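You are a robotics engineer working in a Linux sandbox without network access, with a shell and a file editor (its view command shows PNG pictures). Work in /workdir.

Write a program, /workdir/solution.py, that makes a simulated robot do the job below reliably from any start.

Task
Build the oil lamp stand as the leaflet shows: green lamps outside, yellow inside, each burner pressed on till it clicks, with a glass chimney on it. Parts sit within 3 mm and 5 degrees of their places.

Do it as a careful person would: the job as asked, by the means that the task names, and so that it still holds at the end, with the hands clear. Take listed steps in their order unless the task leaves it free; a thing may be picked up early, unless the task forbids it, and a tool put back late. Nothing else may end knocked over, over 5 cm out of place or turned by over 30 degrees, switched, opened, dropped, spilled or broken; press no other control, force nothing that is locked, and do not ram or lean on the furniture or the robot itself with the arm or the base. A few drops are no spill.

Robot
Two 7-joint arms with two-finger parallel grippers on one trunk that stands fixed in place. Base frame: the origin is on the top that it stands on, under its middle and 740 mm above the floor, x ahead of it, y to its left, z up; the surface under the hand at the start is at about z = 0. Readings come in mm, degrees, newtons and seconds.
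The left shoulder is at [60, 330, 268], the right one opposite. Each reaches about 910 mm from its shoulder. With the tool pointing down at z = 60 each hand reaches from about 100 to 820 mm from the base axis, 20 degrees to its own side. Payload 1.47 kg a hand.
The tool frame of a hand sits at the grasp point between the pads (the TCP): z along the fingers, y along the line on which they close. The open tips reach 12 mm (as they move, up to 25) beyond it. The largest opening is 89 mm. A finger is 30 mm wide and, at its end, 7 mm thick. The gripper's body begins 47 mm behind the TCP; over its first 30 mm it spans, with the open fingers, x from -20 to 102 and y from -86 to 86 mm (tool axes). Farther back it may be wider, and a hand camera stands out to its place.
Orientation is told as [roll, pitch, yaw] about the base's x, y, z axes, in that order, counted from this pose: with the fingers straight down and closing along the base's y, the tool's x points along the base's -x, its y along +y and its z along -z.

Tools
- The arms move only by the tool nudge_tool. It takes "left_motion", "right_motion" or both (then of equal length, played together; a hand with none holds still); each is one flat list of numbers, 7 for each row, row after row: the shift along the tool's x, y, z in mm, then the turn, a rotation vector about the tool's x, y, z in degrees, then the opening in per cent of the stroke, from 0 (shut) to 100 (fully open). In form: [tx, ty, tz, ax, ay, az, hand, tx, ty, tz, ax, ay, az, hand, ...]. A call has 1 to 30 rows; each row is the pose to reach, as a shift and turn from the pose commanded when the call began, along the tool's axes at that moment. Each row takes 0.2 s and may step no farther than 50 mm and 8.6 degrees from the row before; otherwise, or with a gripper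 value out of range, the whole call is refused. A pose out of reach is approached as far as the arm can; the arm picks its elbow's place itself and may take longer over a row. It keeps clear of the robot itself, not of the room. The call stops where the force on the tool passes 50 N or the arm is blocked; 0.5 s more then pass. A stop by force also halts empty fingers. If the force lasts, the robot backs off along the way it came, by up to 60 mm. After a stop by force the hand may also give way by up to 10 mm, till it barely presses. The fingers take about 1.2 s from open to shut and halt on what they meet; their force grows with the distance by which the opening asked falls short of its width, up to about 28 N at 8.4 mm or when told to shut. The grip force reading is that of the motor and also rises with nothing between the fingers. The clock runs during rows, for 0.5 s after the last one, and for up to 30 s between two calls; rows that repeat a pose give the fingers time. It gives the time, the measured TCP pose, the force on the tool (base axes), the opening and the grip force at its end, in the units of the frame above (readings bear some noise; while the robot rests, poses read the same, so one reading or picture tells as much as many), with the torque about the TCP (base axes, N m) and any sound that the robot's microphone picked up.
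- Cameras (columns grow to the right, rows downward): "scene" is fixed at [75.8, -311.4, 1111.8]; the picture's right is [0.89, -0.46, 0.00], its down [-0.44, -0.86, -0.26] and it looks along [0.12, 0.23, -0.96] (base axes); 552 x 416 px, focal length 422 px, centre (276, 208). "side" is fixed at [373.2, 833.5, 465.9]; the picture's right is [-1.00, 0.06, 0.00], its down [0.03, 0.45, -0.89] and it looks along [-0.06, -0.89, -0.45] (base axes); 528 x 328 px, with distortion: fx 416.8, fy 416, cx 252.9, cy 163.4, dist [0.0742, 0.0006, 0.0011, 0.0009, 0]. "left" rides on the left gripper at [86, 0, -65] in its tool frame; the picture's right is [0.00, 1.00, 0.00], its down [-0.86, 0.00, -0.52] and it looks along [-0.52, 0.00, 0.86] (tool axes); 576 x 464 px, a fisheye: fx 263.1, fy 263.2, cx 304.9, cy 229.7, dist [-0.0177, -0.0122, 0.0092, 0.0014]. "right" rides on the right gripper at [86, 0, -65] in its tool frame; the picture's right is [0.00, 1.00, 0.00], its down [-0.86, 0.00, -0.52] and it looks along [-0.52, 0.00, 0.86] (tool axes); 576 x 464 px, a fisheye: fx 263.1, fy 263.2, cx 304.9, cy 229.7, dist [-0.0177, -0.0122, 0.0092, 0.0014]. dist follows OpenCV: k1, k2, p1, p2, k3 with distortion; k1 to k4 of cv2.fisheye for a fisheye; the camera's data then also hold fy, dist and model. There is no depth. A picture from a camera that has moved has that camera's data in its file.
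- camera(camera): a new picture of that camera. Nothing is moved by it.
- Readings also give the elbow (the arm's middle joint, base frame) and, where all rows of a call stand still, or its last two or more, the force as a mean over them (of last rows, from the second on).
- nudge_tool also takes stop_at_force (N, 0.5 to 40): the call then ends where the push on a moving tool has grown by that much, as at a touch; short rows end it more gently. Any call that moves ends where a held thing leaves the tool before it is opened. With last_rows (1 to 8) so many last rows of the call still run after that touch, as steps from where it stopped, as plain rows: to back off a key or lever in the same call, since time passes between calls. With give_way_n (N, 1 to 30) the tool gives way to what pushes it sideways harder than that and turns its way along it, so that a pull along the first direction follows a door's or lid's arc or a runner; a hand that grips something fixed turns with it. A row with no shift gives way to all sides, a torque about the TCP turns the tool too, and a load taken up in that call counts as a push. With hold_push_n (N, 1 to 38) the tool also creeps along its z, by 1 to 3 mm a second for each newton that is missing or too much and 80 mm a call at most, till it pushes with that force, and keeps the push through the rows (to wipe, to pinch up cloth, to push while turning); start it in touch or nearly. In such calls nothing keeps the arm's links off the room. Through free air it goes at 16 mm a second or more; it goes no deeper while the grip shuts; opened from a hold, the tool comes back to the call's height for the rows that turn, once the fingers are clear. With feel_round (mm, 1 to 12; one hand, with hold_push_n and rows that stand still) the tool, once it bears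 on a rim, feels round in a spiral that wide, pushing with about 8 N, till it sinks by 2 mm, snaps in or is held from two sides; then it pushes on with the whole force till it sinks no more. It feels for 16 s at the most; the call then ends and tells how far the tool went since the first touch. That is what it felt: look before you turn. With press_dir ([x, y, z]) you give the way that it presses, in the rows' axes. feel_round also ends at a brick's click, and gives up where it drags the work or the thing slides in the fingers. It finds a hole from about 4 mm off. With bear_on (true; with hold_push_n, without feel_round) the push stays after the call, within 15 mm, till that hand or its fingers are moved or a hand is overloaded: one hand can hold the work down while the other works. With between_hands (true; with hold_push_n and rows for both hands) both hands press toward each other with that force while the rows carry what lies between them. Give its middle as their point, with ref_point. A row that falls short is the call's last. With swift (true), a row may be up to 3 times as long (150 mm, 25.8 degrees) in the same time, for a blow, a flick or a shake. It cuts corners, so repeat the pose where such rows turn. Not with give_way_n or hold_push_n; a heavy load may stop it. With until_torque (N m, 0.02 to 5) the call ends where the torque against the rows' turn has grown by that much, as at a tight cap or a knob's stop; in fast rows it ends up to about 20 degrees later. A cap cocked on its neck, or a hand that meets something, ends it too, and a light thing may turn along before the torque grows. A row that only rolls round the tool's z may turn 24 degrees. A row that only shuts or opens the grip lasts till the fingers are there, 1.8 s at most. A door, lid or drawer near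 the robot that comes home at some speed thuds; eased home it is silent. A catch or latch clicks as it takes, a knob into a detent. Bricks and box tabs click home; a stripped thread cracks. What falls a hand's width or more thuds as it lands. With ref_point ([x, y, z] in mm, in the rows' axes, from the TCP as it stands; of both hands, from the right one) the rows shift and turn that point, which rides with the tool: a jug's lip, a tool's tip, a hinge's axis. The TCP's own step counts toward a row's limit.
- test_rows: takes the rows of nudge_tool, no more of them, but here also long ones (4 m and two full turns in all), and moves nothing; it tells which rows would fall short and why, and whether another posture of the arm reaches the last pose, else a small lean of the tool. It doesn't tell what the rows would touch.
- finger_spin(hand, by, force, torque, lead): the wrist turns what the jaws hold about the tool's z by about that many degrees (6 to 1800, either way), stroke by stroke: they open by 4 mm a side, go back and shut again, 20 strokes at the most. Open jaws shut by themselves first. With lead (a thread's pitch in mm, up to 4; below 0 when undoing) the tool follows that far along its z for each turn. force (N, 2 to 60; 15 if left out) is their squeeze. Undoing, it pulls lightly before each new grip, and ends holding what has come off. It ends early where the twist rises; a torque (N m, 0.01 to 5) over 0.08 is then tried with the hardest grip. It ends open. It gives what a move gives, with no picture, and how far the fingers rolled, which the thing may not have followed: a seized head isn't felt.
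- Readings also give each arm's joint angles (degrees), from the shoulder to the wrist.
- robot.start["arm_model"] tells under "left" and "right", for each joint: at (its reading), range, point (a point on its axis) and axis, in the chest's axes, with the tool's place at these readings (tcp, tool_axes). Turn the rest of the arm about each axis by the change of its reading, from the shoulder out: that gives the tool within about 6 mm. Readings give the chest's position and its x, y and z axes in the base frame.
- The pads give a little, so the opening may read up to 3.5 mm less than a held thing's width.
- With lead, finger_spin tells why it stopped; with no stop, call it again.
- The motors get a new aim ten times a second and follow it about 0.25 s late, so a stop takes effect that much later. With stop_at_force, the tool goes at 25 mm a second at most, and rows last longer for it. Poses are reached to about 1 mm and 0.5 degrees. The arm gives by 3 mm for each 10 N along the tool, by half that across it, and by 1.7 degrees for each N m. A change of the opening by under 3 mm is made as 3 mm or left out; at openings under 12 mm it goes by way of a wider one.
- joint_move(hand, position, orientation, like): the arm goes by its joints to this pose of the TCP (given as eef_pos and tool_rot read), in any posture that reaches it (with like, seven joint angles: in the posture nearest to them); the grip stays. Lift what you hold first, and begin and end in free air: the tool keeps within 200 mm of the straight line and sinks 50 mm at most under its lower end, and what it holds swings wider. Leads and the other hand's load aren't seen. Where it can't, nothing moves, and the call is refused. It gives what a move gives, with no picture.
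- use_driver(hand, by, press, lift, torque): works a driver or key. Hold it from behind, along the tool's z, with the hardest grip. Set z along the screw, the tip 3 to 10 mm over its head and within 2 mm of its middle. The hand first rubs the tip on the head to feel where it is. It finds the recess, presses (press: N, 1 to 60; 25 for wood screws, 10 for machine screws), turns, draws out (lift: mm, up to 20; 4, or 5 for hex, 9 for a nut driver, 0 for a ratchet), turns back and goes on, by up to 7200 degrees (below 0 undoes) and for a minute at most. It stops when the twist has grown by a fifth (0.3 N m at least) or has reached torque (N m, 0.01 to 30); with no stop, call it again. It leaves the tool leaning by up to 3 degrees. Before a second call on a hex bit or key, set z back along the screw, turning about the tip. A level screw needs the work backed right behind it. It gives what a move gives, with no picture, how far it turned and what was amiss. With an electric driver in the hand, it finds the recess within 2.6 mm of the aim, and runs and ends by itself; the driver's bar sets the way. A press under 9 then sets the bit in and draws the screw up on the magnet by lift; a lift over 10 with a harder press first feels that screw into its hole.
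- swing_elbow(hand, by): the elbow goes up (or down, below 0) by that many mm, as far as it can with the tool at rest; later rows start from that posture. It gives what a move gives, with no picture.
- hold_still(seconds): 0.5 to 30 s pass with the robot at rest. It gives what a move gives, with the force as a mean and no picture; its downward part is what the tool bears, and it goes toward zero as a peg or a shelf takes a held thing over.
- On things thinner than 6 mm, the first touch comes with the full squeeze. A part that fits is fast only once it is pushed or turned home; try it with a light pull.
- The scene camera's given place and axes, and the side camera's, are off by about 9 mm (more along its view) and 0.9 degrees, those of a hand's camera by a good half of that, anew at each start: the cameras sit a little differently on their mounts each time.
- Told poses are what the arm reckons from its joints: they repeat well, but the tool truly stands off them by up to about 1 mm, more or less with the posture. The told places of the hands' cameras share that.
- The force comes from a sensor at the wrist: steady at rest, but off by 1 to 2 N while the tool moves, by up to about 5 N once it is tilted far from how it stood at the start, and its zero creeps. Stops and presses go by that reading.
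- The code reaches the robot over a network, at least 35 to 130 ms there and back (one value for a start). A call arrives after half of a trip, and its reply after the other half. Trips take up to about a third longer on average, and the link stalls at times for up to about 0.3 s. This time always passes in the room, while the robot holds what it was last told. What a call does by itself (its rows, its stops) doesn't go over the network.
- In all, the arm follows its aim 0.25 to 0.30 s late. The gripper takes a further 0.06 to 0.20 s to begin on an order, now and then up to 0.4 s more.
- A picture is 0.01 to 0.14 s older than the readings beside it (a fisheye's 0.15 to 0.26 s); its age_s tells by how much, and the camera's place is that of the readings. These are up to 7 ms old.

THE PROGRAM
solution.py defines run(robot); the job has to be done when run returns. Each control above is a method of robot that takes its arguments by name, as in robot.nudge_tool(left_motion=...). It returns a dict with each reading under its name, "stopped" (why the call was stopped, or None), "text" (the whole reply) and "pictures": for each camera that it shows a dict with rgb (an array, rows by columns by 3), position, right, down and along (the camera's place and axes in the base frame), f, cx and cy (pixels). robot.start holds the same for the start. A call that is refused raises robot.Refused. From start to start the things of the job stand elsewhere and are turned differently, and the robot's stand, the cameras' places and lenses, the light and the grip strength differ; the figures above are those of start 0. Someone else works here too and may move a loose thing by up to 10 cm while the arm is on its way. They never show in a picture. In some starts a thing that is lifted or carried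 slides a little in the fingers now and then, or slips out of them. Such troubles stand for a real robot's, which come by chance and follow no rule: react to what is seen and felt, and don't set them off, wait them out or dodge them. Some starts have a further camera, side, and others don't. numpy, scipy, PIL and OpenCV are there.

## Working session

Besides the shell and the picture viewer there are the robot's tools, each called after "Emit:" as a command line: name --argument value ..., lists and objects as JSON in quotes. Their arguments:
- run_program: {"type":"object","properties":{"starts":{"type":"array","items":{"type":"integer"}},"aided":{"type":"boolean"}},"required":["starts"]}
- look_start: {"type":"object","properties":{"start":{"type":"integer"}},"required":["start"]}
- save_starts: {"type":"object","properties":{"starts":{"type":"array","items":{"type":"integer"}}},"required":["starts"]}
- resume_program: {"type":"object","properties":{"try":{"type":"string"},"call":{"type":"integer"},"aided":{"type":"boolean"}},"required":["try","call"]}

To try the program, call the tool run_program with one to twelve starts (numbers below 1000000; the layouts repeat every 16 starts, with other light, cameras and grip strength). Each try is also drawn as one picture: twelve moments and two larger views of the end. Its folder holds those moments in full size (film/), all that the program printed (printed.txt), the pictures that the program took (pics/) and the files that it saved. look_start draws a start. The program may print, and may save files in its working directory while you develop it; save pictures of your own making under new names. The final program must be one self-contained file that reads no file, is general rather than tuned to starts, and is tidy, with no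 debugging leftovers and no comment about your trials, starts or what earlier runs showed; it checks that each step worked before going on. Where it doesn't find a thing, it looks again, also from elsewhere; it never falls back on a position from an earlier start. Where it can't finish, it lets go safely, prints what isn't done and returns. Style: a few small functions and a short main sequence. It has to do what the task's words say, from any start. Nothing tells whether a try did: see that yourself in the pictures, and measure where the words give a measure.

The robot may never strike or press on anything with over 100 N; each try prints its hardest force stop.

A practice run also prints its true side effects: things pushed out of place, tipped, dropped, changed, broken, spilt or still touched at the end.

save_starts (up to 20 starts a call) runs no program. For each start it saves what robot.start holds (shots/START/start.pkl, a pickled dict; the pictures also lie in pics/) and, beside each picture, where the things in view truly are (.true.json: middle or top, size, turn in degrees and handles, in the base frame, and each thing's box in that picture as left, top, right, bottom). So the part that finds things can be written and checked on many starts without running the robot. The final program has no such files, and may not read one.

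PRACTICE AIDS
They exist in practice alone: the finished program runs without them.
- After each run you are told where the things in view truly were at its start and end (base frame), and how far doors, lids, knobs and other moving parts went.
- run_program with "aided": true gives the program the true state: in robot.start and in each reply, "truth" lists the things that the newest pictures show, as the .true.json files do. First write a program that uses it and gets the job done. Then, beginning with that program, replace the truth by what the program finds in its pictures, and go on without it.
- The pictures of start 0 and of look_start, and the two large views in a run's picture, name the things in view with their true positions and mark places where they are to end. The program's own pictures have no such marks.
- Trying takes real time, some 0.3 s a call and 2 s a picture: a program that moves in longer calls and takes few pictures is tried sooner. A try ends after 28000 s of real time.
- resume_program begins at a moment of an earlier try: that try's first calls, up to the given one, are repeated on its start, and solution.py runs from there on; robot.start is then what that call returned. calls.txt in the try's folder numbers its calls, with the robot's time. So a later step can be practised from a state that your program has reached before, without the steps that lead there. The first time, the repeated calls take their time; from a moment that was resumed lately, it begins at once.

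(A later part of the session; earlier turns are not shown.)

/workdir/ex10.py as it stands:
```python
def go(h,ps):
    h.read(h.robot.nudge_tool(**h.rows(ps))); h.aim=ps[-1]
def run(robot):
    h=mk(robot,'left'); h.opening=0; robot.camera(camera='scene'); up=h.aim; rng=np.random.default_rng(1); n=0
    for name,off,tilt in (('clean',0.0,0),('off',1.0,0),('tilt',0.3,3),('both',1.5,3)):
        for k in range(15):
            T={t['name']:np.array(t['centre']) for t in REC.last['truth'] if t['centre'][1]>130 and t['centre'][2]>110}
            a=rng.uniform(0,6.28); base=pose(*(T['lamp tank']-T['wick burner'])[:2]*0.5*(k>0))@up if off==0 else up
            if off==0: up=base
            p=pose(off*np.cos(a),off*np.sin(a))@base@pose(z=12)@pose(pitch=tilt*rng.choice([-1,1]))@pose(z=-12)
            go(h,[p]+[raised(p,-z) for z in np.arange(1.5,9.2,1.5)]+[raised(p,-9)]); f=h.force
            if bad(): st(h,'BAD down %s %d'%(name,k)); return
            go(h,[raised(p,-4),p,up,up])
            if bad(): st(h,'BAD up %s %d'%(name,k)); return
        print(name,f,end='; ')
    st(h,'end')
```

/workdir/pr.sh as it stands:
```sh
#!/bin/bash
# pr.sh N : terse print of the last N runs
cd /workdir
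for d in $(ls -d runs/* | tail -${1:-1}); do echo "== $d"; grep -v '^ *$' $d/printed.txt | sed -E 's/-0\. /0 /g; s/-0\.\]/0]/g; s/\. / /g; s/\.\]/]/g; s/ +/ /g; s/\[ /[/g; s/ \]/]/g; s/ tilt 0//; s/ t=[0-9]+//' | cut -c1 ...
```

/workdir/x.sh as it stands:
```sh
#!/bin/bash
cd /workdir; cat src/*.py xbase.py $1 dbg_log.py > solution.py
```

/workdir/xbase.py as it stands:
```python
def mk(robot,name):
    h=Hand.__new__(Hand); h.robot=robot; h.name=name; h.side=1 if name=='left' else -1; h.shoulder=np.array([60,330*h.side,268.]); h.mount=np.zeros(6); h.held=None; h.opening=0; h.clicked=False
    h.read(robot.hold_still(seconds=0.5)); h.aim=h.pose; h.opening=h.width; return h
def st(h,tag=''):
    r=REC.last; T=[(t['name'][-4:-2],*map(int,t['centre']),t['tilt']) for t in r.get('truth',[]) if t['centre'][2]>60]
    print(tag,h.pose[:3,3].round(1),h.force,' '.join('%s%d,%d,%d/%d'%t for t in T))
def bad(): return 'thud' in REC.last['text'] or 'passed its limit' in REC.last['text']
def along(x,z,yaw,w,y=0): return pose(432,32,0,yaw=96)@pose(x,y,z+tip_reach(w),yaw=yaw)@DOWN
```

```bash
cd /workdir && ./pr.sh 1 700
```

```text
== runs/029_start18
clean [0.2 0.4 -0.1]; off [0.4 0.3 -0.2]; tilt [0.8 0.5 -0.1]; both [0.8 0.5 0]; end [418.6 149.2 182.8] [0.5 0.5 -0.3] po412,204,72/0 po449,-139,72/0 ra431,32,98/0 ta443,-84,121/0 ta428,72,121/0 ta435,-6,121/0 ta418,149,121/0 rn418,149,161/0
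```

```bash
cd /workdir && sed -i "s/h=mk(robot,'left'); robot.camera/h=mk(robot,'left'); h.opening=0; robot.camera/" ex10.py && ./x.sh ex10.py
```

```text
(no output)
```

Emit:
resume_program --try "027_start18" --call 326 --aided true

```text
start 18: the program ran to its end; ended at 525 s after 22 calls; force stops 0; side effects: pelita tank0 on the floor; pelita burner0 is still touched; picture: runs/030_start18/film.png
truly, at the start (base frame, mm): stand foot middle [431.0, 32.0, 30.0], turned -84.0 degrees; bamboo post middle [547.0, 433.0, 44.0], turned -10.0 degrees; bamboo post middle [279.0, -121.0, 44.0], turned -63.0 degrees; bamboo rail middle [294.0, 127.0, 8.0], turned -91.0 degrees; lamp tank middle [514.0, -316.0, 29.0], turned -111.0 degrees; lamp chimney middle [494.0, -221.0, 28.0], turned -84.0 degrees; lamp tank middle [470.0, 293.0, 29.0], turned 141.0 degrees; lamp chimney middle [211.0, 380.0, 28.0], turned 91.0 degrees; lamp tank middle [176.0, -24.0, 29.0], turned -24.0 degrees; lamp chimney middle [122.0, 170.0, 28.0], turned -67.0 degrees; lamp tank middle [389.0, 600.0, 29.0], turned 157.0 degrees; lamp chimney middle [86.0, -224.0, 28.0], turned 108.0 degrees; wick burner middle [474.0, 489.0, 17.0], turned -154.0 degrees; wick burner middle [175.0, -404.0, 17.0], turned -90.0 degrees; wick burner middle [345.0, 441.0, 17.0], turned -158.0 degrees; wick burner middle [99.0, -121.0, 17.0], turned 43.0 degrees
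truly, at the end (base frame, mm): stand foot middle [430.0, 32.0, 30.0], turned -84.0 degrees; bamboo post middle [411.0, 203.0, 72.0], turned -37.0 degrees; bamboo post middle [449.0, -138.0, 72.0], turned -78.0 degrees; bamboo rail middle [429.0, 32.0, 98.0], turned -84.0 degrees; lamp tank middle [-139.0, -254.0, -4.0], turned 13.0 degrees; lamp chimney middle [494.0, -221.0, 28.0], turned -84.0 degrees; lamp tank middle [624.0, 415.0, 46.0], turned -20.0 degrees; lamp chimney middle [211.0, 380.0, 28.0], turned 91.0 degrees; lamp tank middle [214.0, -192.0, 24.0], turned -165.0 degrees; lamp chimney middle [122.0, 170.0, 28.0], turned -67.0 degrees; lamp tank middle [416.0, 148.0, 121.0], turned 102.0 degrees; lamp chimney middle [82.0, -245.0, 28.0], turned 134.0 degrees; wick burner middle [418.0, 148.0, 171.0], turned 161.0 degrees; wick burner middle [175.0, -404.0, 17.0], turned -90.0 degrees; wick burner middle [345.0, 441.0, 17.0], turned -158.0 degrees; wick burner middle [97.0, -119.0, 17.0], turned 41.0 degrees
```

```bash
cd /workdir && ./pr.sh 1 700
```

```text
== runs/030_start18
 [22] nudge_tool ['heard: thud, thud, thud, thud']
BAD up clean 9 [418.2 149.3 182.2] [0.3 0.2 -0.8] po411,203,72/0 po449,-138,72/0 ra429,32,98/0 ta416,148,121/0 rn418,148,171/0
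```

```bash
cd /workdir && ls && wc -l src/*.py && cat mk.sh && cat src/a_head.py src/b_parts.py
```

```text
__pycache__
base.py
cal1.py
cal2.py
cal3.py
dbg_log.py
ex1.py
ex10.py
ex2.py
ex3.py
ex4.py
ex5.py
ex6.py
ex7.py
ex8.py
ex9.py
fitlib.py
g1.py
geo.py
lf.py
m5.npy
mk.sh
mont.py
off.py
old
pics
pr.sh
rep.py
runs
seg.sh
shots
solution.py
src
start0
sub.py
t1.py
t10.py
t11.py
t12.py
t13.py
t2.py
t3.py
t4.py
t5.py
t6.py
t7.py
t8.py
t9.py
t_leaf.py
tr.py
v
x.sh
xbase.py
   88 src/a_head.py
  110 src/b_parts.py
  141 src/c_view.py
  139 src/d_hand.py
   77 src/e_room.py
  202 src/f_survey.py
  277 src/g_build.py
 1034 total
#!/bin/bash
# mk.sh dbg | final
cd /workdir
if [ "$1" = final ]; then cat src/*.py | grep -v '#dbg' > solution.py; else cat src/*.py dbg_log.py > solution.py; fi
python3 -m py_compile solution.py && wc -l solution.py
"""Builds the oil lamp stand: two posts, the rail, four tanks, four burners, four chimneys.

Lengths are mm, angles degrees, forces newtons; a pose is a 4 x 4 matrix in the base frame.
"""
import itertools
import re
from collections import namedtuple
from contextlib import suppress

import cv2
import numpy as np
from scipy import ndimage
from scipy.optimize import least_squares
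from scipy.spatial.transform import Rotation


class Trouble(Exception):
    """A step did not go as planned."""


class NoWay(Trouble):
    """The arm can't get to a place in the way that was planned."""


# ---------------------------------------------------------------- geometry

def pose(x=0, y=0, z=0, roll=0, pitch=0, yaw=0):
    m = np.eye(4)
    m[:3, :3] = Rotation.from_euler("xyz", [roll, pitch, yaw], degrees=True).as_matrix()
    m[:3, 3] = x, y, z
    return m


DOWN = pose(pitch=180)
inv = np.linalg.inv


def moved(m, points):
    return np.asarray(points, float) @ m[:3, :3].T + m[:3, 3]


def raised(m, by):
    return pose(z=by) @ m


def heading(m):
    return np.degrees(np.arctan2(-m[0, 1], m[1, 1]))


def wrap(angle, period=360):
    return (angle + period / 2) % period - period / 2


def apart(a, b):
    """Horizontal distance between two poses."""
    return np.hypot(*(a[:2, 3] - b[:2, 3]))


def difference(a, b):
    """Shift and turn from pose a to pose b, along the axes of a."""
    d = inv(a) @ b
    return np.r_[d[:3, 3], Rotation.from_matrix(d[:3, :3]).as_rotvec(degrees=True)]


def displaced(m, change):
    """The opposite of difference()."""
    d = np.eye(4)
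    d[:3, :3] = Rotation.from_rotvec(change[3:], degrees=True).as_matrix()
    d[:3, 3] = change[:3]
    return m @ d


def block(xs, ys, zs, step=12):
    """Points that fill a box."""
    axes = [np.linspace(a, b, int(abs(b - a) / step) + 2) for a, b in (xs, ys, zs)]
    return np.array(list(itertools.product(*axes)))


def unit(vectors):
    return vectors / (np.linalg.norm(vectors, axis=-1, keepdims=True) + 1e-9)


def sample(image, uv, how=cv2.INTER_LINEAR):
    """The image's values at a two-dimensional array of (column, row) places."""
    uv = np.clip(uv, -9, 9999).astype(np.float32)
    return cv2.remap(image, uv[..., 0], uv[..., 1], how)


# ---------------------------------------------------------------- the parts

PEGS, HOLES = (-172, 172), (-117, -39, 39, 117)
FOOT_TOP = 28


def ring(x, z, radius):
    """Points on a level circle, each with its tangent."""
    a = np.linspace(0, 2 * np.pi, int(10 + 1.3 * radius), endpoint=False)
    c, s, zero = np.cos(a), np.sin(a), 0 * a
    return np.c_[x + radius * c, radius * s, z + zero, -s, c, zero]


def segment(a, b, step):
    """Points on a straight edge, each with its tangent."""
    way = np.subtract(b, a)
    count = int(np.linalg.norm(way) / step) + 1
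    return np.c_[a + np.outer(np.arange(count) + 0.5, way) / count, np.tile(way / np.linalg.norm(way), (count, 1))]


def turned(profile, rings=()):
    """The outline of a turned shape, given by (radius, height) corners, as a function of the eye's place."""
    creases = [ring(0, z, radius) for radius, z in [*profile, *rings] if radius > 0]
    section = np.zeros((1000, 400), np.uint8)
    corners = np.array([(-2, profile[0][1]), *profile, (-2, profile[-1][1])]) + (0, 5)
    section = cv2.erode(cv2.fillPoly(section, [np.int32(10 * corners)], 1), np.ones((7, 7)))

    def outline(eye):
        edges = list(creases)
        for (r1, z1), (r2, z2) in zip(profile, profile[1:]):
            grazing = (r1 + (r2 - r1) / max(z2 - z1, 1) * (eye[2] - z1)) / np.hypot(*eye[:2])
            if z2 - z1 > 2 and abs(grazing) < 1:
                for a in np.arctan2(eye[1], eye[0]) + np.arccos(grazing) * np.array([1, -1]):
                    c, s = np.cos(a), np.sin(a)
                    edges.append(segment((r1 * c, r1 * s, z1), (r2 * c, r2 * s, z2), 3))
        edges = np.concatenate(edges)
        rays = edges[:, None, :3] + unit(eye - edges[:, None, :3]) * np.arange(1, 70, 1.5)[:, None]
        inside = sample(section, 10 * np.stack([np.hypot(rays[..., 0], rays[..., 1]), rays[..., 2] + 5], -1))
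        return edges[~inside.any(1)]
    return outline


def board(half_x, half_y, top, eye):
    """The top edges of a board, and the bottom edges that face the eye."""
    corners = np.array([(1, 1), (-1, 1), (-1, -1), (1, -1), (1, 1)]) * (half_x, half_y)
    return [segment((*a, z), (*b, z), 12) for a, b in zip(corners, corners[1:]) for z in (top, 0)
            if z or (eye[:2] - a) @ (a + b) > 0]


def rail_outline(eye):
    holes = [ring(x, 16, 18.75) for x in HOLES] + [ring(x, 16, 7.4) for x in PEGS]
    return np.concatenate(board(195, 28, 16, eye) + holes)


def foot_outline(eye):
    pegs = [PEG.outline(eye - (x, 0, FOOT_TOP)) + (x, 0, FOOT_TOP, 0, 0, 0) for x in PEGS]
    return np.concatenate(board(205, 50, FOOT_TOP - 3, eye) + pegs)


def leaflet_outline(_):
    """An A3 sheet that leans back by 30 degrees."""
    corners = np.array([(0, 210, 0), (0, -210, 0), (148.5, -210, 257), (148.5, 210, 257), (0, 210, 0)])
    return np.concatenate([segment(a, b, 12) for a, b in zip(corners, corners[1:])])


PEG_SHAPE = [(9.5, 0), (9.5, 26), (7.5, 31)]
POST_SHAPE = [(17, 0), (17, 62), (7, 62), (7, 82), (4.3, 87)]
TANK_SHAPE = [(18, 0), (18, 14), (24, 14), (24, 46), (20, 50), (11.3, 50), (11.3, 56.5), (10, 58)]
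BURNER_SHAPE = [(16, 0), (16, 8), (21.6, 8), (21.6, 19), (18.3, 19), (18.3, 11), (4, 11), (4, 26), (2.8, 26), (2.8, 33)]
CHIMNEY_SHAPE = [(16, 0), (16, 10), (20.3, 22), (20.3, 31), (15.5, 47), (15.5, 56)]

# faintest: the least likeness() that counts as seeing it; rim: radius and height of its most telling circle;
# tips: how high the finger tips stay above its underside; depth: how far it sinks onto its seat.
Kind = namedtuple("Kind", "name outline length width height faintest rim tips depth", defaults=[None] * 3)
LEAFLET = Kind("leaflet", leaflet_outline, 420, 0, 257, 0.4)
FOOT = Kind("foot", foot_outline, 410, 100, FOOT_TOP, 0.3)
PEG = Kind("peg", turned(PEG_SHAPE), 0, 19, 31, 0.35)
RAIL = Kind("rail", rail_outline, 390, 56, 16, 0.45, None, 2.5, 25)
POST = Kind("post", turned(POST_SHAPE, [(17.4, 40)]), 0, 34, 87, 0.4, (17, 62), 28, 31)
TANK = Kind("tank", turned(TANK_SHAPE), 0, 48, 58, 0.45, (23, 47), 21, 14)
BURNER = Kind("burner", turned(BURNER_SHAPE), 0, 43, 33, 0.4, (20, 19), 5, 7)
CHIMNEY = Kind("chimney", turned(CHIMNEY_SHAPE, [(14, 56)]), 0, 40.5, 56, 0.22, (15, 56), 12.5, 8)

# How far a part may be off where it is expected, along and about its own axes.
ON_TABLE, ON_STAND, IN_HAND = (10, 10, 0, 0, 0, 3), (4, 4, 0, 0, 0, 1), (2, 1, 2, 0, 2, 0.2)

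# An upright box with rounded corners, from the table up to its top.
Solid = namedtuple("Solid", "pose half_x half_y radius top")


class Thing:
    """A part; its pose is that of the middle of its underside."""

    def __init__(self, kind, place, colour=None):
        self.kind, self.pose, self.colour = kind, place, colour

    def solid(self):
        kind, flat = self.kind, pose(*self.pose[:2, 3], yaw=heading(self.pose))
        size = (kind.length / 2, kind.width / 2, 0) if kind.length else (0, 0, kind.width / 2)
        return Solid(flat, *size, self.pose[2, 3] + kind.height)

    def blocks(self):
        """Point clouds whose hulls cover the part, in its own frame."""
        kind = self.kind
        if kind.length:
            ends = np.linspace(-kind.length / 2, kind.length / 2, 9)
            return [block(xs, (-kind.width / 2, kind.width / 2), (0, kind.height), 60) for xs in zip(ends, ends[1:])]
        return [np.concatenate([kind.outline(np.array([x, 0, 200.0]))[::2, :3] for x in (-200, 200)])]
```

```bash
cd /workdir && cat src/c_view.py src/d_hand.py
```

```text
# ---------------------------------------------------------------- pictures

def edge_field(rgb, floor):
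    """The edge direction at each pixel as a doubled-angle vector; short where the edge is under the floor."""
    gx, gy = (cv2.Sobel(rgb, -1, dx, 1 - dx, scale=1 / 8) for dx in (1, 0))
    energy = (gx * gx + gy * gy).sum(2)
    return np.dstack([(gx * gx - gy * gy).sum(2), (2 * gx * gy).sum(2)]) / (energy + floor)[..., None]


def doubled(directions):
    x, y = np.moveaxis(directions, -1, 0)
    return np.stack([x * x - y * y, 2 * x * y], -1)


class View:
    """A picture with its camera; a hand's camera rides on that hand's calibrated mount."""

    def __init__(self, picture, hand=None):
        self.picture, self.hand = picture, hand
        self.rgb = picture["rgb"].astype(np.float32)
        self.told = np.eye(4)
        self.told[:3] = np.array([picture[k] for k in ("right", "down", "along", "position")]).T
        self.usable = np.zeros(self.rgb.shape[:2], np.float32)
        self.usable[3:-3, 3:-3] = 1
        if hand:
            self.tool = self.told @ inv(CAMERA)
            self.tool[:3, 3] = hand.pose[:3, 3]
            self.told = self.tool @ CAMERA
            rows, columns = np.indices(self.usable.shape)
            self.usable *= np.hypot(columns - picture["cx"], rows - picture["cy"]) < 1.05 * picture["f"]
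            self.hide(self.tool, hand_blocks(hand.width), 4 if hand.mount.any() else 20)
        self.smooth = cv2.GaussianBlur(self.rgb, None, 0.7)
        slope = sum(cv2.Sobel(self.smooth, -1, dx, 1 - dx, scale=1 / 8) ** 2 for dx in (1, 0)).sum(2)
        self.noise = np.percentile(slope[self.usable > 0], 30) + 0.05
        self.edges = edge_field(self.smooth, 8 * self.noise)

    def hide(self, place, blocks, margin=4):
        """Leaves out the part of the picture that these point clouds cover."""
        covered = np.zeros(self.usable.shape, np.uint8)
        for points in blocks:
            cv2.fillConvexPoly(covered, cv2.convexHull(self.project(moved(place, points)).astype(np.int32)), 1)
        self.usable = self.usable * (cv2.dilate(covered, np.ones((2 * margin + 1,) * 2)) == 0)

    def camera(self):
        return displaced(self.told, self.hand.mount) if self.hand else self.told

    def pixels(self, points):
        """Where points, given in the camera's frame, lie in the picture."""
        p = self.picture
        x, y, z = np.moveaxis(points, -1, 0)
        if p.get("model") == "fisheye":
            off = np.hypot(x, y) + 1e-9
            angle = np.arctan2(off, z)
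            scale = angle * np.polyval([*p["dist"][::-1], 1], np.minimum(angle, 1.3) ** 2) / off
        else:
            scale = 1 / np.maximum(z, 1)
        return np.stack([p["cx"] + p["f"] * scale * x, p["cy"] + p.get("fy", p["f"]) * scale * y], -1)

    def project(self, points):
        return self.pixels(moved(inv(self.camera()), points))

    def sees(self, uv):
        return sample(self.usable, uv) > 0.99


class Sighting:
    """A thing's outline laid over a view, and slid by up to so many pixels to where it fits best."""

    def __init__(self, thing, view, slide=0):
        self.thing, self.view = thing, view
        edges = thing.kind.outline(moved(inv(thing.pose), view.camera()[:3, 3]))
        uv = view.project(moved(thing.pose, edges[:, :3]))
        along = unit(view.project(moved(thing.pose, edges[:, :3] + 0.1 * edges[:, 3:])) - uv)
        seen = view.sees(uv[None])[0]
        self.points, self.uv, self.normals = edges[seen, :3], uv[seen], along[seen, ::-1] * (1, -1)
        self.share, self.score = seen.mean(), 0
        if seen.any():
            shifts = np.array(list(itertools.product(range(-slide, slide + 1), repeat=2)))
            scores = (sample(view.edges, self.uv + shifts[:, None]) * doubled(self.normals)).sum(2).mean(1)
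            self.uv, self.score = self.uv + shifts[scores.argmax()], scores.max()

    def snap(self, reach):
        """Moves each point across the outline onto the edge that the picture shows there."""
        steps = np.arange(-reach - 1, reach + 1.1, 0.5)
        across = self.uv[:, None] + steps[:, None] * self.normals[:, None]
        along = self.normals[:, None, ::-1] * (1, -1)
        colours = sum(sample(self.view.rgb, across + k * along, cv2.INTER_CUBIC) for k in (-1.5, -0.5, 0.5, 1.5)) / 4
        slope = np.linalg.norm(colours[:, 2:] - colours[:, :-2], axis=2)
        a, b, c = slope[:, :-2], slope[:, 1:-1], slope[:, 2:]
        merit = b * (b >= np.maximum(a, c)) / (1 + (steps[2:-2] / reach) ** 2)
        best = np.arange(len(b)), merit.argmax(1)
        between = 0.25 * (a - c)[best] / np.minimum((a - 2 * b + c)[best], -1e-6)
        self.uv = self.uv + (steps[2:-2][best[1]] + between)[:, None] * self.normals
        self.weights = merit[best] ** 2 / (merit[best] ** 2 + 30 * self.view.noise)

    def misses(self, change):
        """The outline's distances from its edges, once the thing and the camera are displaced."""
        to_camera = inv(displaced(self.view.camera(), change[6:])) @ displaced(self.thing.pose, change[:6])
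        return ((self.view.pixels(moved(to_camera, self.points)) - self.uv) * self.normals).sum(1)


def fit(things, views, spread, slide, hands=()):
    """Moves the things, and the camera mounts of these hands, till outlines and pictures agree.
    spread: how far the things may be expected to be off, along and about their own axes."""
    unknowns = [*things, *hands]
    stiffness = 1 / np.maximum([*spread] * len(things) + [5, 5, 5, 0.6, 0.6, 0.6] * len(hands), 1e-3) ** 2
    total = np.concatenate([np.zeros(6 * len(things))] + [hand.mount for hand in hands])
    for reach in (3, 2.5, 2, 1.5, 1.5):
        terms = []
        for thing, view in itertools.product(things, views):
            sighting = Sighting(thing, view, slide if reach == 3 else 0)
            if sighting.share > 0.2 and sighting.score > 0.1:
                sighting.snap(reach)
                misses = sighting.misses(np.zeros(12))
                slopes = np.zeros((len(misses), len(total)))
                for offset, owner in ((0, thing), (6, view.hand)):
                    for k in range(6 * (owner in unknowns)):
                        nudged = sighting.misses(0.01 * np.eye(12)[offset + k])
                        slopes[:, 6 * unknowns.index(owner) + k] = (nudged - misses) / 0.01
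                terms.append((misses, slopes, sighting.weights))
        if not terms:
            return
        misses, slopes, weights = map(np.concatenate, zip(*terms))
        step = np.zeros(len(total))
        for tolerance in np.geomspace(10, reach / 4, 8):
            weighted = slopes.T * weights / (1 + ((misses + slopes @ step) / tolerance) ** 2)
            step = -np.linalg.solve(weighted @ slopes + np.diag(stiffness), weighted @ misses + stiffness * total)
        total += step
        for thing, change in zip(things, step.reshape(-1, 6)):
            thing.pose = displaced(thing.pose, change)
        for hand, mount in zip(hands, total.reshape(-1, 6)[len(things):]):
            hand.mount = mount.copy()


def likeness(thing, views, slide=0):
    """How well the thing's outline agrees with the pictures, from 0 to 1; near views count most."""
    sightings = [Sighting(thing, view, slide) for view in views]
    weights = [(s.share > (0.2 if thing.kind.length else 0.4)) * s.share / np.sum((s.view.told - thing.pose)[:3, 3] ** 2) for s in sightings]
    return np.dot(weights, [s.score for s in sightings]) / (sum(weights) + 1e-12)


# ---------------------------------------------------------------- the hands

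STROKE = 88.8
CAMERA = pose(86.3, 0, -64.7) @ pose(pitch=-31.1) @ pose(yaw=90)


def tip_reach(width):
    """How far the finger tips stand out beyond the TCP; they advance as they shut."""
    return np.sqrt(2989 - (width / 2 - 9.4) ** 2) - 30


def hand_blocks(width):
    """Fingers, knuckles, links and body as point clouds in the tool frame."""
    tip, half = tip_reach(width), width / 2
    finger = [(15, 7, 0, 15), (15, 13, 15, 38), (19, 20, 38, 52), (12, 33, 52, 62), (12, 45, 62, 78)]
    blocks = [block((-x, x), (s * half, s * (half + y)), (tip - a, tip - b))
              for x, y, a, b in finger for s in (1, -1)]
    return blocks + [block((-22, 22), (y, y + 26), (-47, -100), 25) for y in range(-52, 52, 26)]


def hand_points(width):
    camera = block((70, 110), (-16, 16), (-56, -95), 20)
    wrist = block((-42, 42), (-55, 55), (-90, -260), 60)
    return np.concatenate(hand_blocks(width) + [camera, wrist])


class Hand:
    """One arm. Long moves are planned in polar poses about its shoulder: radius,
    azimuth (outward is positive), height, wrist turn and lean about the closing line."""

    def __init__(self, robot, name):
        self.robot, self.name = robot, name
        self.side = 1 if name == "left" else -1
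        self.shoulder = np.array([*robot.start["arm_model"][name]["point"][0][:2], robot.start["chest position"][2]])
        self.mount = np.zeros(6)
        self.opening = STROKE
        self.held, self.grip, self.first_seen, self.clicked = None, None, None, False
        self.read(robot.start)
        self.aim = self.pose

    def read(self, reply):
        def value(key):
            return np.array(reply[f"{self.name}_{key}"], float)
        self.pose = pose(*value("eef_pos"), *value("tool_rot")) @ DOWN
        self.force, self.width, self.joints = value("force"), float(value("width")), value("joint angles")
        self.clicked |= bool(re.search(r"heard:.*(snap|click)", reply["text"]))
        self.stopped, self.fell_short = bool(reply["stopped"]), "out of reach" in reply["text"]

    def rows(self, poses):
        opening = 100 * min(self.opening / STROKE, 1)
        return {f"{self.name}_motion": [float(v) for p in poses for v in (*difference(self.aim, p), opening)]}

    def play(self, poses, **options):
        """Runs through the poses; tells whether the hand came to their end."""
        for first in range(0, len(poses), 30):
            part = poses[first:first + 30]
            self.read(self.robot.nudge_tool(**self.rows(part), **options))
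            if self.stopped or self.fell_short:
                self.aim = self.pose
                return False
            self.aim = part[-1]
        return True

    def line(self, goal, step=30):
        change = difference(self.aim, goal)
        count = int(max(np.linalg.norm(change[:3]) / step, np.linalg.norm(change[3:]) / 7)) + 1
        return [displaced(self.aim, change * (k + 1) / count) for k in range(count)]

    def follow(self, poses):
        """A move through free air."""
        if not self.play(poses + poses[-1:]):
            raise (Trouble if self.stopped else NoWay)(f"the {self.name} hand was held up on its way")
        self.aim = displaced(self.aim, 0.5 * difference(self.aim, self.pose))

    def glide(self, goal, step=30):
        self.follow(self.line(goal, step))

    def swing(self, polar):
        """Goes by the joints to a polar pose, with the elbow up."""
        radius, azimuth, _, turn, lean = polar
        goal = self.place_of(polar)
        like = [-azimuth, (radius - 480) / 5, 0, 205 - radius / 4.8, 0, 80, turn - 180]
        try:
            self.read(self.robot.joint_move(
                hand=self.name, position=goal[:3, 3].tolist(), orientation=[0, float(lean), float(heading(goal))],
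                like=[float(angle) for angle in like]))
        except self.robot.Refused:
            return self.follow(self.arc(self.polar(), polar))
        self.aim = self.pose
        if self.stopped:
            raise Trouble(f"the {self.name} hand was held up on its way")

    def jaws(self, opening):
        self.opening = opening
        self.play([self.aim])

    def reaches(self, poses):
        return "fall short" not in self.robot.test_rows(**self.rows(poses))["text"]

    def wrist(self, tool):
        """Where the forearm meets the wrist, with the tool at this pose."""
        axis = tool[:3, 2]
        top = tool[:3, 3] - 247 * axis
        inward = (self.shoulder - top) * (1, 1, 0)
        return top + 76 * unit(inward - (inward @ axis) * axis)

    def spans(self, tool):
        """Whether the pose is neither too far from the shoulder nor too near to either shoulder."""
        wrist, other = self.wrist(tool) - self.shoulder, pose(*self.shoulder * (1, -1, 1))
        return np.hypot(*wrist[:2]) > 108 and np.linalg.norm(wrist) < 640 and apart(tool, other) > 215

    def place_of(self, polar):
        radius, azimuth, z, turn, lean = polar
        a = np.radians(azimuth)
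        x, y = self.shoulder[:2] + radius * np.array([np.cos(a), self.side * np.sin(a)])
        return pose(x, y, z, 0, lean, self.side * (azimuth + turn)) @ DOWN

    def polar_of(self, tool, near=170):
        x, y = tool[:2, 3] - self.shoulder[:2]
        azimuth = np.degrees(np.arctan2(self.side * y, x))
        turn = near + wrap(self.side * heading(tool) - azimuth - near)
        lean = np.degrees(np.arcsin(tool[2, 0]))
        return np.array([np.hypot(x, y), azimuth, tool[2, 3], turn, lean])

    def polar(self):
        return self.polar_of(self.aim, near=self.joints[6] + 180)

    def arc(self, a, b):
        """The poses on the way between two polar poses."""
        d = b - a
        length = np.linalg.norm([d[0], d[2], np.radians(d[1]) * max(a[0], b[0])])
        count = int(max(length / 35, np.hypot(d[1] + d[3], d[4]) / 7.5)) + 1
        return [self.place_of(a + d * (k + 1) / count) for k in range(count)]

    def look(self):
        self.read(self.robot.hold_still(seconds=0.5))
        return View(self.robot.camera(camera=self.name)["pictures"][self.name], self)
```

```bash
cd /workdir && cat src/e_room.py src/f_survey.py
```

```text
# ---------------------------------------------------------------- the room

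class Room:
    """What is known of the table: the leaflet, the loose parts and the stand as built so far."""

    def __init__(self, hands, leaflet):
        self.hands, self.leaflet = hands, leaflet
        self.fixed = [Solid(pose(*hand.shoulder[:2]), 0, 0, 50, 330) for hand in hands]
        self.fixed += [Solid(pose(), 0, 0, 45, 110), Solid(pose(-10), 75, 25, 0, 120), Solid(pose(-70), 40, 0, 25, 700)]
        self.loose, self.built, self.clutter = [], [], []

    def solids(self, but=()):
        return self.fixed + self.clutter + [thing.solid() for thing in self.loose + self.built if thing not in but]

    def clearance(self, points, but=()):
        """The distance of each point from the nearest thing on the table, or from the wall."""
        u, v, z = np.moveaxis(moved(inv(self.leaflet), points), -1, 0)
        gap = np.minimum(200 - u, np.maximum.reduce([0.5 * z - 0.866 * u, abs(v) - 215, z - 265]))
        for solid in self.solids(but):
            gap = np.minimum(gap, np.maximum(aside(solid, points), z - solid.top))
        return gap


def aside(solid, points):
    """The horizontal distance of points from a solid."""
    x, y, _ = np.moveaxis(abs(moved(inv(solid.pose), points)), -1, 0)
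    return np.hypot(np.maximum(x - solid.half_x, 0), np.maximum(y - solid.half_y, 0)) - solid.radius


def room_for(hand, room, poses, opening=None, load=None, but=()):
    """The clearance of the hand, its wrist and its load at each of the poses."""
    points = hand_points(hand.width if opening is None else opening)
    if load is not None:
        points = np.concatenate([points, load])
    wrists = np.array([hand.wrist(p) for p in poses])
    return np.minimum(room.clearance(np.array([moved(p, points) for p in poses]), but).min(1),
                      room.clearance(wrists - (0, 0, 60), but))


def route(hand, room, goal):
    """The polar stops of a clear way to the goal: up, round and down again."""
    start = hand.polar()
    load = moved(hand.grip, np.concatenate(hand.held.blocks())) if hand.held else None
    ways = []
    for rise, widest in itertools.product((0, 70, 140, -70), (700, 560, 400, 260, 200)):
        height = min(max(start[2], goal[2]) + rise, 400)
        stops = [start] + [np.array([min(max(q[0], 230), widest), q[1], height, *q[3:]]) for q in (start, goal)] + [goal]
        if all(hand.spans(hand.place_of(q)) for q in stops[1:3]):
            gaps = room_for(hand, room, [p for a, b in zip(stops, stops[1:]) for p in hand.arc(a, b)], load=load)
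            if gaps.min() >= min(25, gaps[0] - 1, gaps[-1] - 1):
                return stops
            ways.append((gaps.min(), stops))
    gap, stops = max(ways, key=lambda way: way[0], default=(0, None))
    if gap < 8:
        raise NoWay(f"no clear way for the {hand.name} hand")
    return stops


def travel(hand, room, goal):
    start, up, over, goal = route(hand, room, np.array(goal, float))
    if np.linalg.norm(up - start) > 3:
        hand.follow(hand.arc(start, up))
    legs = int(abs(over[1] - up[1]) / 55) + 1
    for k in range(legs):
        hand.swing(up + (over - up) * (k + 1) / legs)
    if np.linalg.norm(goal - over) > 3:
        hand.follow(hand.arc(over, goal))


def park(hand, room):
    """Draws the hand back beside its shoulder, out of the other hand's way."""
    spots = [np.array([230, azimuth, 340, 90, 0]) for azimuth in (60, 90, 30)]
    spot = max(spots, key=lambda q: min(room_for(hand, room, [hand.place_of(q)])[0], 50))
    if np.linalg.norm(hand.polar() - spot) > 15:
        travel(hand, room, spot)


# ---------------------------------------------------------------- finding things

def table_grid(z, step):
    x, y = np.meshgrid(np.arange(-200, 1000, step), np.arange(-900, 900, step), indexing="ij")
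    return np.stack([x, y, np.full(x.shape, z)], -1).astype(float)


def plan_views(views, measure, grid):
    """What each view shows of a measure at the grid's points; NaN where it doesn't see them."""
    places = [view.project(grid) for view in views]
    return np.array([np.where(view.sees(uv), sample(measure(view), uv), np.nan) for view, uv in zip(views, places)])


def vote(views, test, grid):
    """The share of the views in which each grid point passes a test on its colour."""
    votes = plan_views(views, lambda view: test(*tint(view)).astype(np.float32), grid)
    return (np.nansum(votes, 0) / (np.isfinite(votes).sum(0) + 0.3)).astype(np.float32)


def tint(view):
    """How much redder than green, and how much greener than blue, each pixel is than the table."""
    uv = view.project(table_grid(0, 20)[15:36, 15:78])
    logs = np.log(view.smooth + 5)
    table = sample(logs, uv)[view.sees(uv)]
    red, green, blue = np.moveaxis(logs - (np.median(table, 0) if len(table) > 50 else 0), -1, 0)
    return red - green, green - blue


def match(image, grid, pattern, angles):
    """Where and how turned pattern(x, y), a map of +1, 0 and -1, fits a plan view best."""
    step = grid[1, 0, 0] - grid[0, 0, 0]
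    span = np.arange(-(420 // step), 420 // step + 1) * step
    x, y = np.meshgrid(span, span, indexing="ij")
    found = []
    for angle in angles:
        c, s = np.cos(np.radians(angle)), np.sin(np.radians(angle))
        kernel = pattern(c * x + s * y, c * y - s * x).astype(np.float32)
        kernel = kernel / np.where(kernel > 0, (kernel > 0).sum(), (kernel < 0).sum()).astype(np.float32)
        score = cv2.filter2D(image, -1, kernel, borderType=cv2.BORDER_CONSTANT)
        at = np.unravel_index(score.argmax(), score.shape)
        found.append((score[at], pose(*grid[at][:2], yaw=angle)))
    return max(found, key=lambda f: f[0])[1]


def find_leaflet(views):
    """The middle of the leaflet's lower edge, with x toward the wall behind it."""
    def brightness(view):
        grey = cv2.morphologyEx(view.rgb.mean(2), cv2.MORPH_CLOSE, np.ones((13, 13)))
        uv = view.project(grid[40:90, 60:165])
        return grey / np.percentile(sample(grey, uv)[view.sees(uv)], 40)

    def pattern(x, y):
        sheet = (0 < x) & (x < 50) & (abs(y) < 215)
        return 1 * sheet - ((-50 < x) & (x < 0) & (abs(y) < 400)) - ((0 < x) & (x < 90) & (abs(abs(y) - 325) < 90))

    grid = table_grid(0, 8)
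    white = np.nan_to_num(np.clip(np.fmin.reduce(plan_views(views, brightness, grid)) * 5 - 6.5, -0.5, 0.5))
    return match(cv2.morphologyEx(white, cv2.MORPH_CLOSE, np.ones((7, 7))), grid, pattern, range(-80, 81, 2))


def refine_leaflet(views, room):
    sheet = Thing(LEAFLET, room.leaflet)
    for slide in (16, 4):
        fit([sheet], views, (30, 30, 0, 0, 0, 5), slide)
    print('  leaflet', difference(room.leaflet, sheet.pose).round(), round(likeness(sheet, views), 2), end='')  #dbg
    if likeness(sheet, views) > LEAFLET.faintest:
        room.leaflet = sheet.pose


def find_board(kind, views, test):
    def pattern(x, y):
        beyond = np.maximum(abs(x) - kind.length / 2, abs(y) - kind.width / 2)
        return 1 * (beyond < 0) - ((0 < beyond) & (beyond < 30))

    grid = table_grid(kind.height * 0.7, 4)
    return Thing(kind, match(vote(views, test, grid), grid, pattern, range(0, 180, 2)))


def rim_spots(kind, views, room):
    """The places where the views agree on a circle like this kind's rim, best first."""
    radius, height = kind.rim
    grid = table_grid(height, 2)
    offsets = 2 * np.moveaxis(np.mgrid[-14:15, -14:15], 0, -1)
    band = np.exp(-(np.linalg.norm(offsets, axis=2) - radius) ** 2 / 4)
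    kernel = (doubled(unit(offsets[..., ::-1])) * band[..., None] / band.sum()).astype(np.float32)
    field, weight = 0, 0.3
    for view in views:
        near = np.float32(400 ** 2 / np.sum((grid - view.told[:3, 3]) ** 2, -1))
        uv = view.project(grid)
        seen = cv2.erode(np.float32(view.sees(uv)), None) * near ** 2
        field, weight = field + edge_field(sample(view.smooth, uv), 15 * view.noise) * seen[..., None], weight + seen
    score = sum(cv2.filter2D(field[..., k] / weight, -1, kernel[..., k]) for k in (0, 1))
    peaks = (score == ndimage.maximum_filter(score, 11)) & (score > 0.1)
    spots = grid[peaks][np.argsort(-score[peaks])] * (1, 1, 0)
    return [pose(*spot) for spot in spots[room.clearance(spots + (0, 0, 10)) > 10][:24]]


def find_small_parts(views, room):
    """Adds the turned parts that stand on the free table, the most convincing first."""
    guesses = [Thing(kind, spot) for kind in (POST, TANK, BURNER, CHIMNEY) for spot in rim_spots(kind, views, room)]
    scores = [likeness(guess, views, 1) for guess in guesses]
    for k in np.argsort(scores)[::-1]:
        thing = guesses[k]
        if scores[k] > thing.kind.faintest and room.clearance(thing.pose[:3, 3] + (0, 0, 5)) > 15:
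            fit([thing], views, ON_TABLE, 1)
            if thing.kind is TANK:
                thing.colour = colour_of(thing, views)
            room.loose.append(thing)
            print(thing.kind.name[:2] + (thing.colour or ' ')[0], *thing.pose[:2, 3].round().astype(int), '%.2f' % scores[k], end=', ')  #dbg


def colour_of(tank, views):
    body = moved(tank.pose, block((-14, 14), (-14, 14), (30, 30), 7))[None]
    return "green" if np.nanmedian(plan_views(views, lambda view: tint(view)[0], body)) < -0.3 else "yellow"


def find_clutter(views, room):
    """Brightly coloured things that are none of the parts."""
    grid = table_grid(30, 4)
    bright = vote(views, lambda redder, greener: (greener > 0.25) | (redder < -0.3), grid) > 0.5
    labels, count = ndimage.label(ndimage.binary_opening(bright & (room.clearance(grid * (1, 1, 0)) > 15), iterations=2))
    for label in range(1, count + 1):
        centre, radius = cv2.minEnclosingCircle(np.float32(grid[labels == label][:, :2]))
        if 15 < radius < 90:
            room.clutter.append(Solid(pose(*centre), 0, 0, radius + 10, 120))
            print('cl', np.round(centre), round(radius), end='')  #dbg


def tour(hand, room):
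    """Pictures of this hand's side of the table, from a wide and a narrow ring."""
    spots = [(340, 60, 290, 90, 0)] + [(520, azimuth, 290, 90, 0) for azimuth in (45, 15, -15, -45)]
    spots += [(330, -60, 290, 90, 0)] + [(340, azimuth, 290, 250, 0) for azimuth in (-65, -35, 0, 35, 70)]
    views = []
    for spot in map(np.array, spots):
        while spot[0] > 240 and room_for(hand, room, [hand.place_of(spot)])[0] < 30:
            spot[0] -= 40
        if room_for(hand, room, [hand.place_of(spot)])[0] >= 30:
            with suppress(NoWay):
                travel(hand, room, spot)
                views.append(hand.look())
    park(hand, room)
    return views


def find_stand(views, room):
    """Finds the foot; what is built on it goes where the foot has gone."""
    foot = find_board(FOOT, views, lambda redder, greener: (redder > 0.3) & (greener > 0.1))
    fit([foot], views, ON_TABLE, 8)
    print('  foot', foot.pose[:2, 3].round(1), round(heading(foot.pose), 1), round(likeness(foot, views), 2), TRUE(foot))  #dbg
    if likeness(foot, views) < FOOT.faintest / (1 + bool(room.built)):
        raise Trouble("the foot is not to be seen")
    before = heading(room.built[0].pose) if room.built else 90
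    foot.pose = pose(*foot.pose[:2, 3], yaw=before + wrap(heading(foot.pose) - before, 180))
    if room.built:
        shift = foot.pose @ inv(room.built[0].pose)
        for thing in room.built:
            thing.pose = shift @ thing.pose
    else:
        room.built = [foot] + [Thing(PEG, foot.pose @ pose(x, 0, FOOT_TOP)) for x in PEGS]


def calibrate(hand, room, views):
    """Refines the camera's mount with low views round a part, as near as those in which it will work."""
    things = [thing for thing in room.loose if thing.kind is not CHIMNEY]
    best = pose(*hand.shoulder) @ pose(350, -100 * hand.side)
    views = [view for view in views if view.hand is hand]
    for thing in sorted(things, key=lambda thing: apart(thing.pose, best)):
        radius, azimuth = hand.polar_of(thing.pose)[:2]
        spots = [(radius, azimuth, 135, turn, 0) for turn in (30, 120, 210, 300)]
        poses = [hand.place_of(spot) for spot in spots]
        if radius > 230 and hand.spans(poses[0]) and room_for(hand, room, poses).min() > 25:
            for spot in spots:
                with suppress(NoWay):
                    travel(hand, room, spot)
                    views.append(hand.look())
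            break
    fit(things, views, ON_TABLE, 2, [hand])
    print('  mount', hand.mount.round(2), CALL())  #dbg
    park(hand, room)


def survey(room):
    """Looks over the whole table. The first time, the rail also serves to calibrate the hands' cameras."""
    for hand in room.hands:
        park(hand, room)
    views = [view for hand in room.hands for view in tour(hand, room)]
    room.loose, room.clutter = [], []
    if all(thing.kind is not RAIL for thing in room.built):
        rail = find_board(RAIL, views, lambda redder, greener: (greener > 0.3) & (0 < redder) & (redder < 0.35))
        for slide in (12, 4):
            fit([rail], views, ON_TABLE, slide, () if room.built else room.hands)
        print('  rail', rail.pose[:2, 3].round(1), round(heading(rail.pose), 1), round(likeness(rail, views), 2), TRUE(rail), [h.mount.round(2) for h in room.hands])  #dbg
        if likeness(rail, views) > RAIL.faintest:
            room.loose.append(rail)
    refine_leaflet(views, room)
    find_stand(views, room)
    find_small_parts(views, room)
    find_clutter(views, room)
    print()  #dbg
    return views
```

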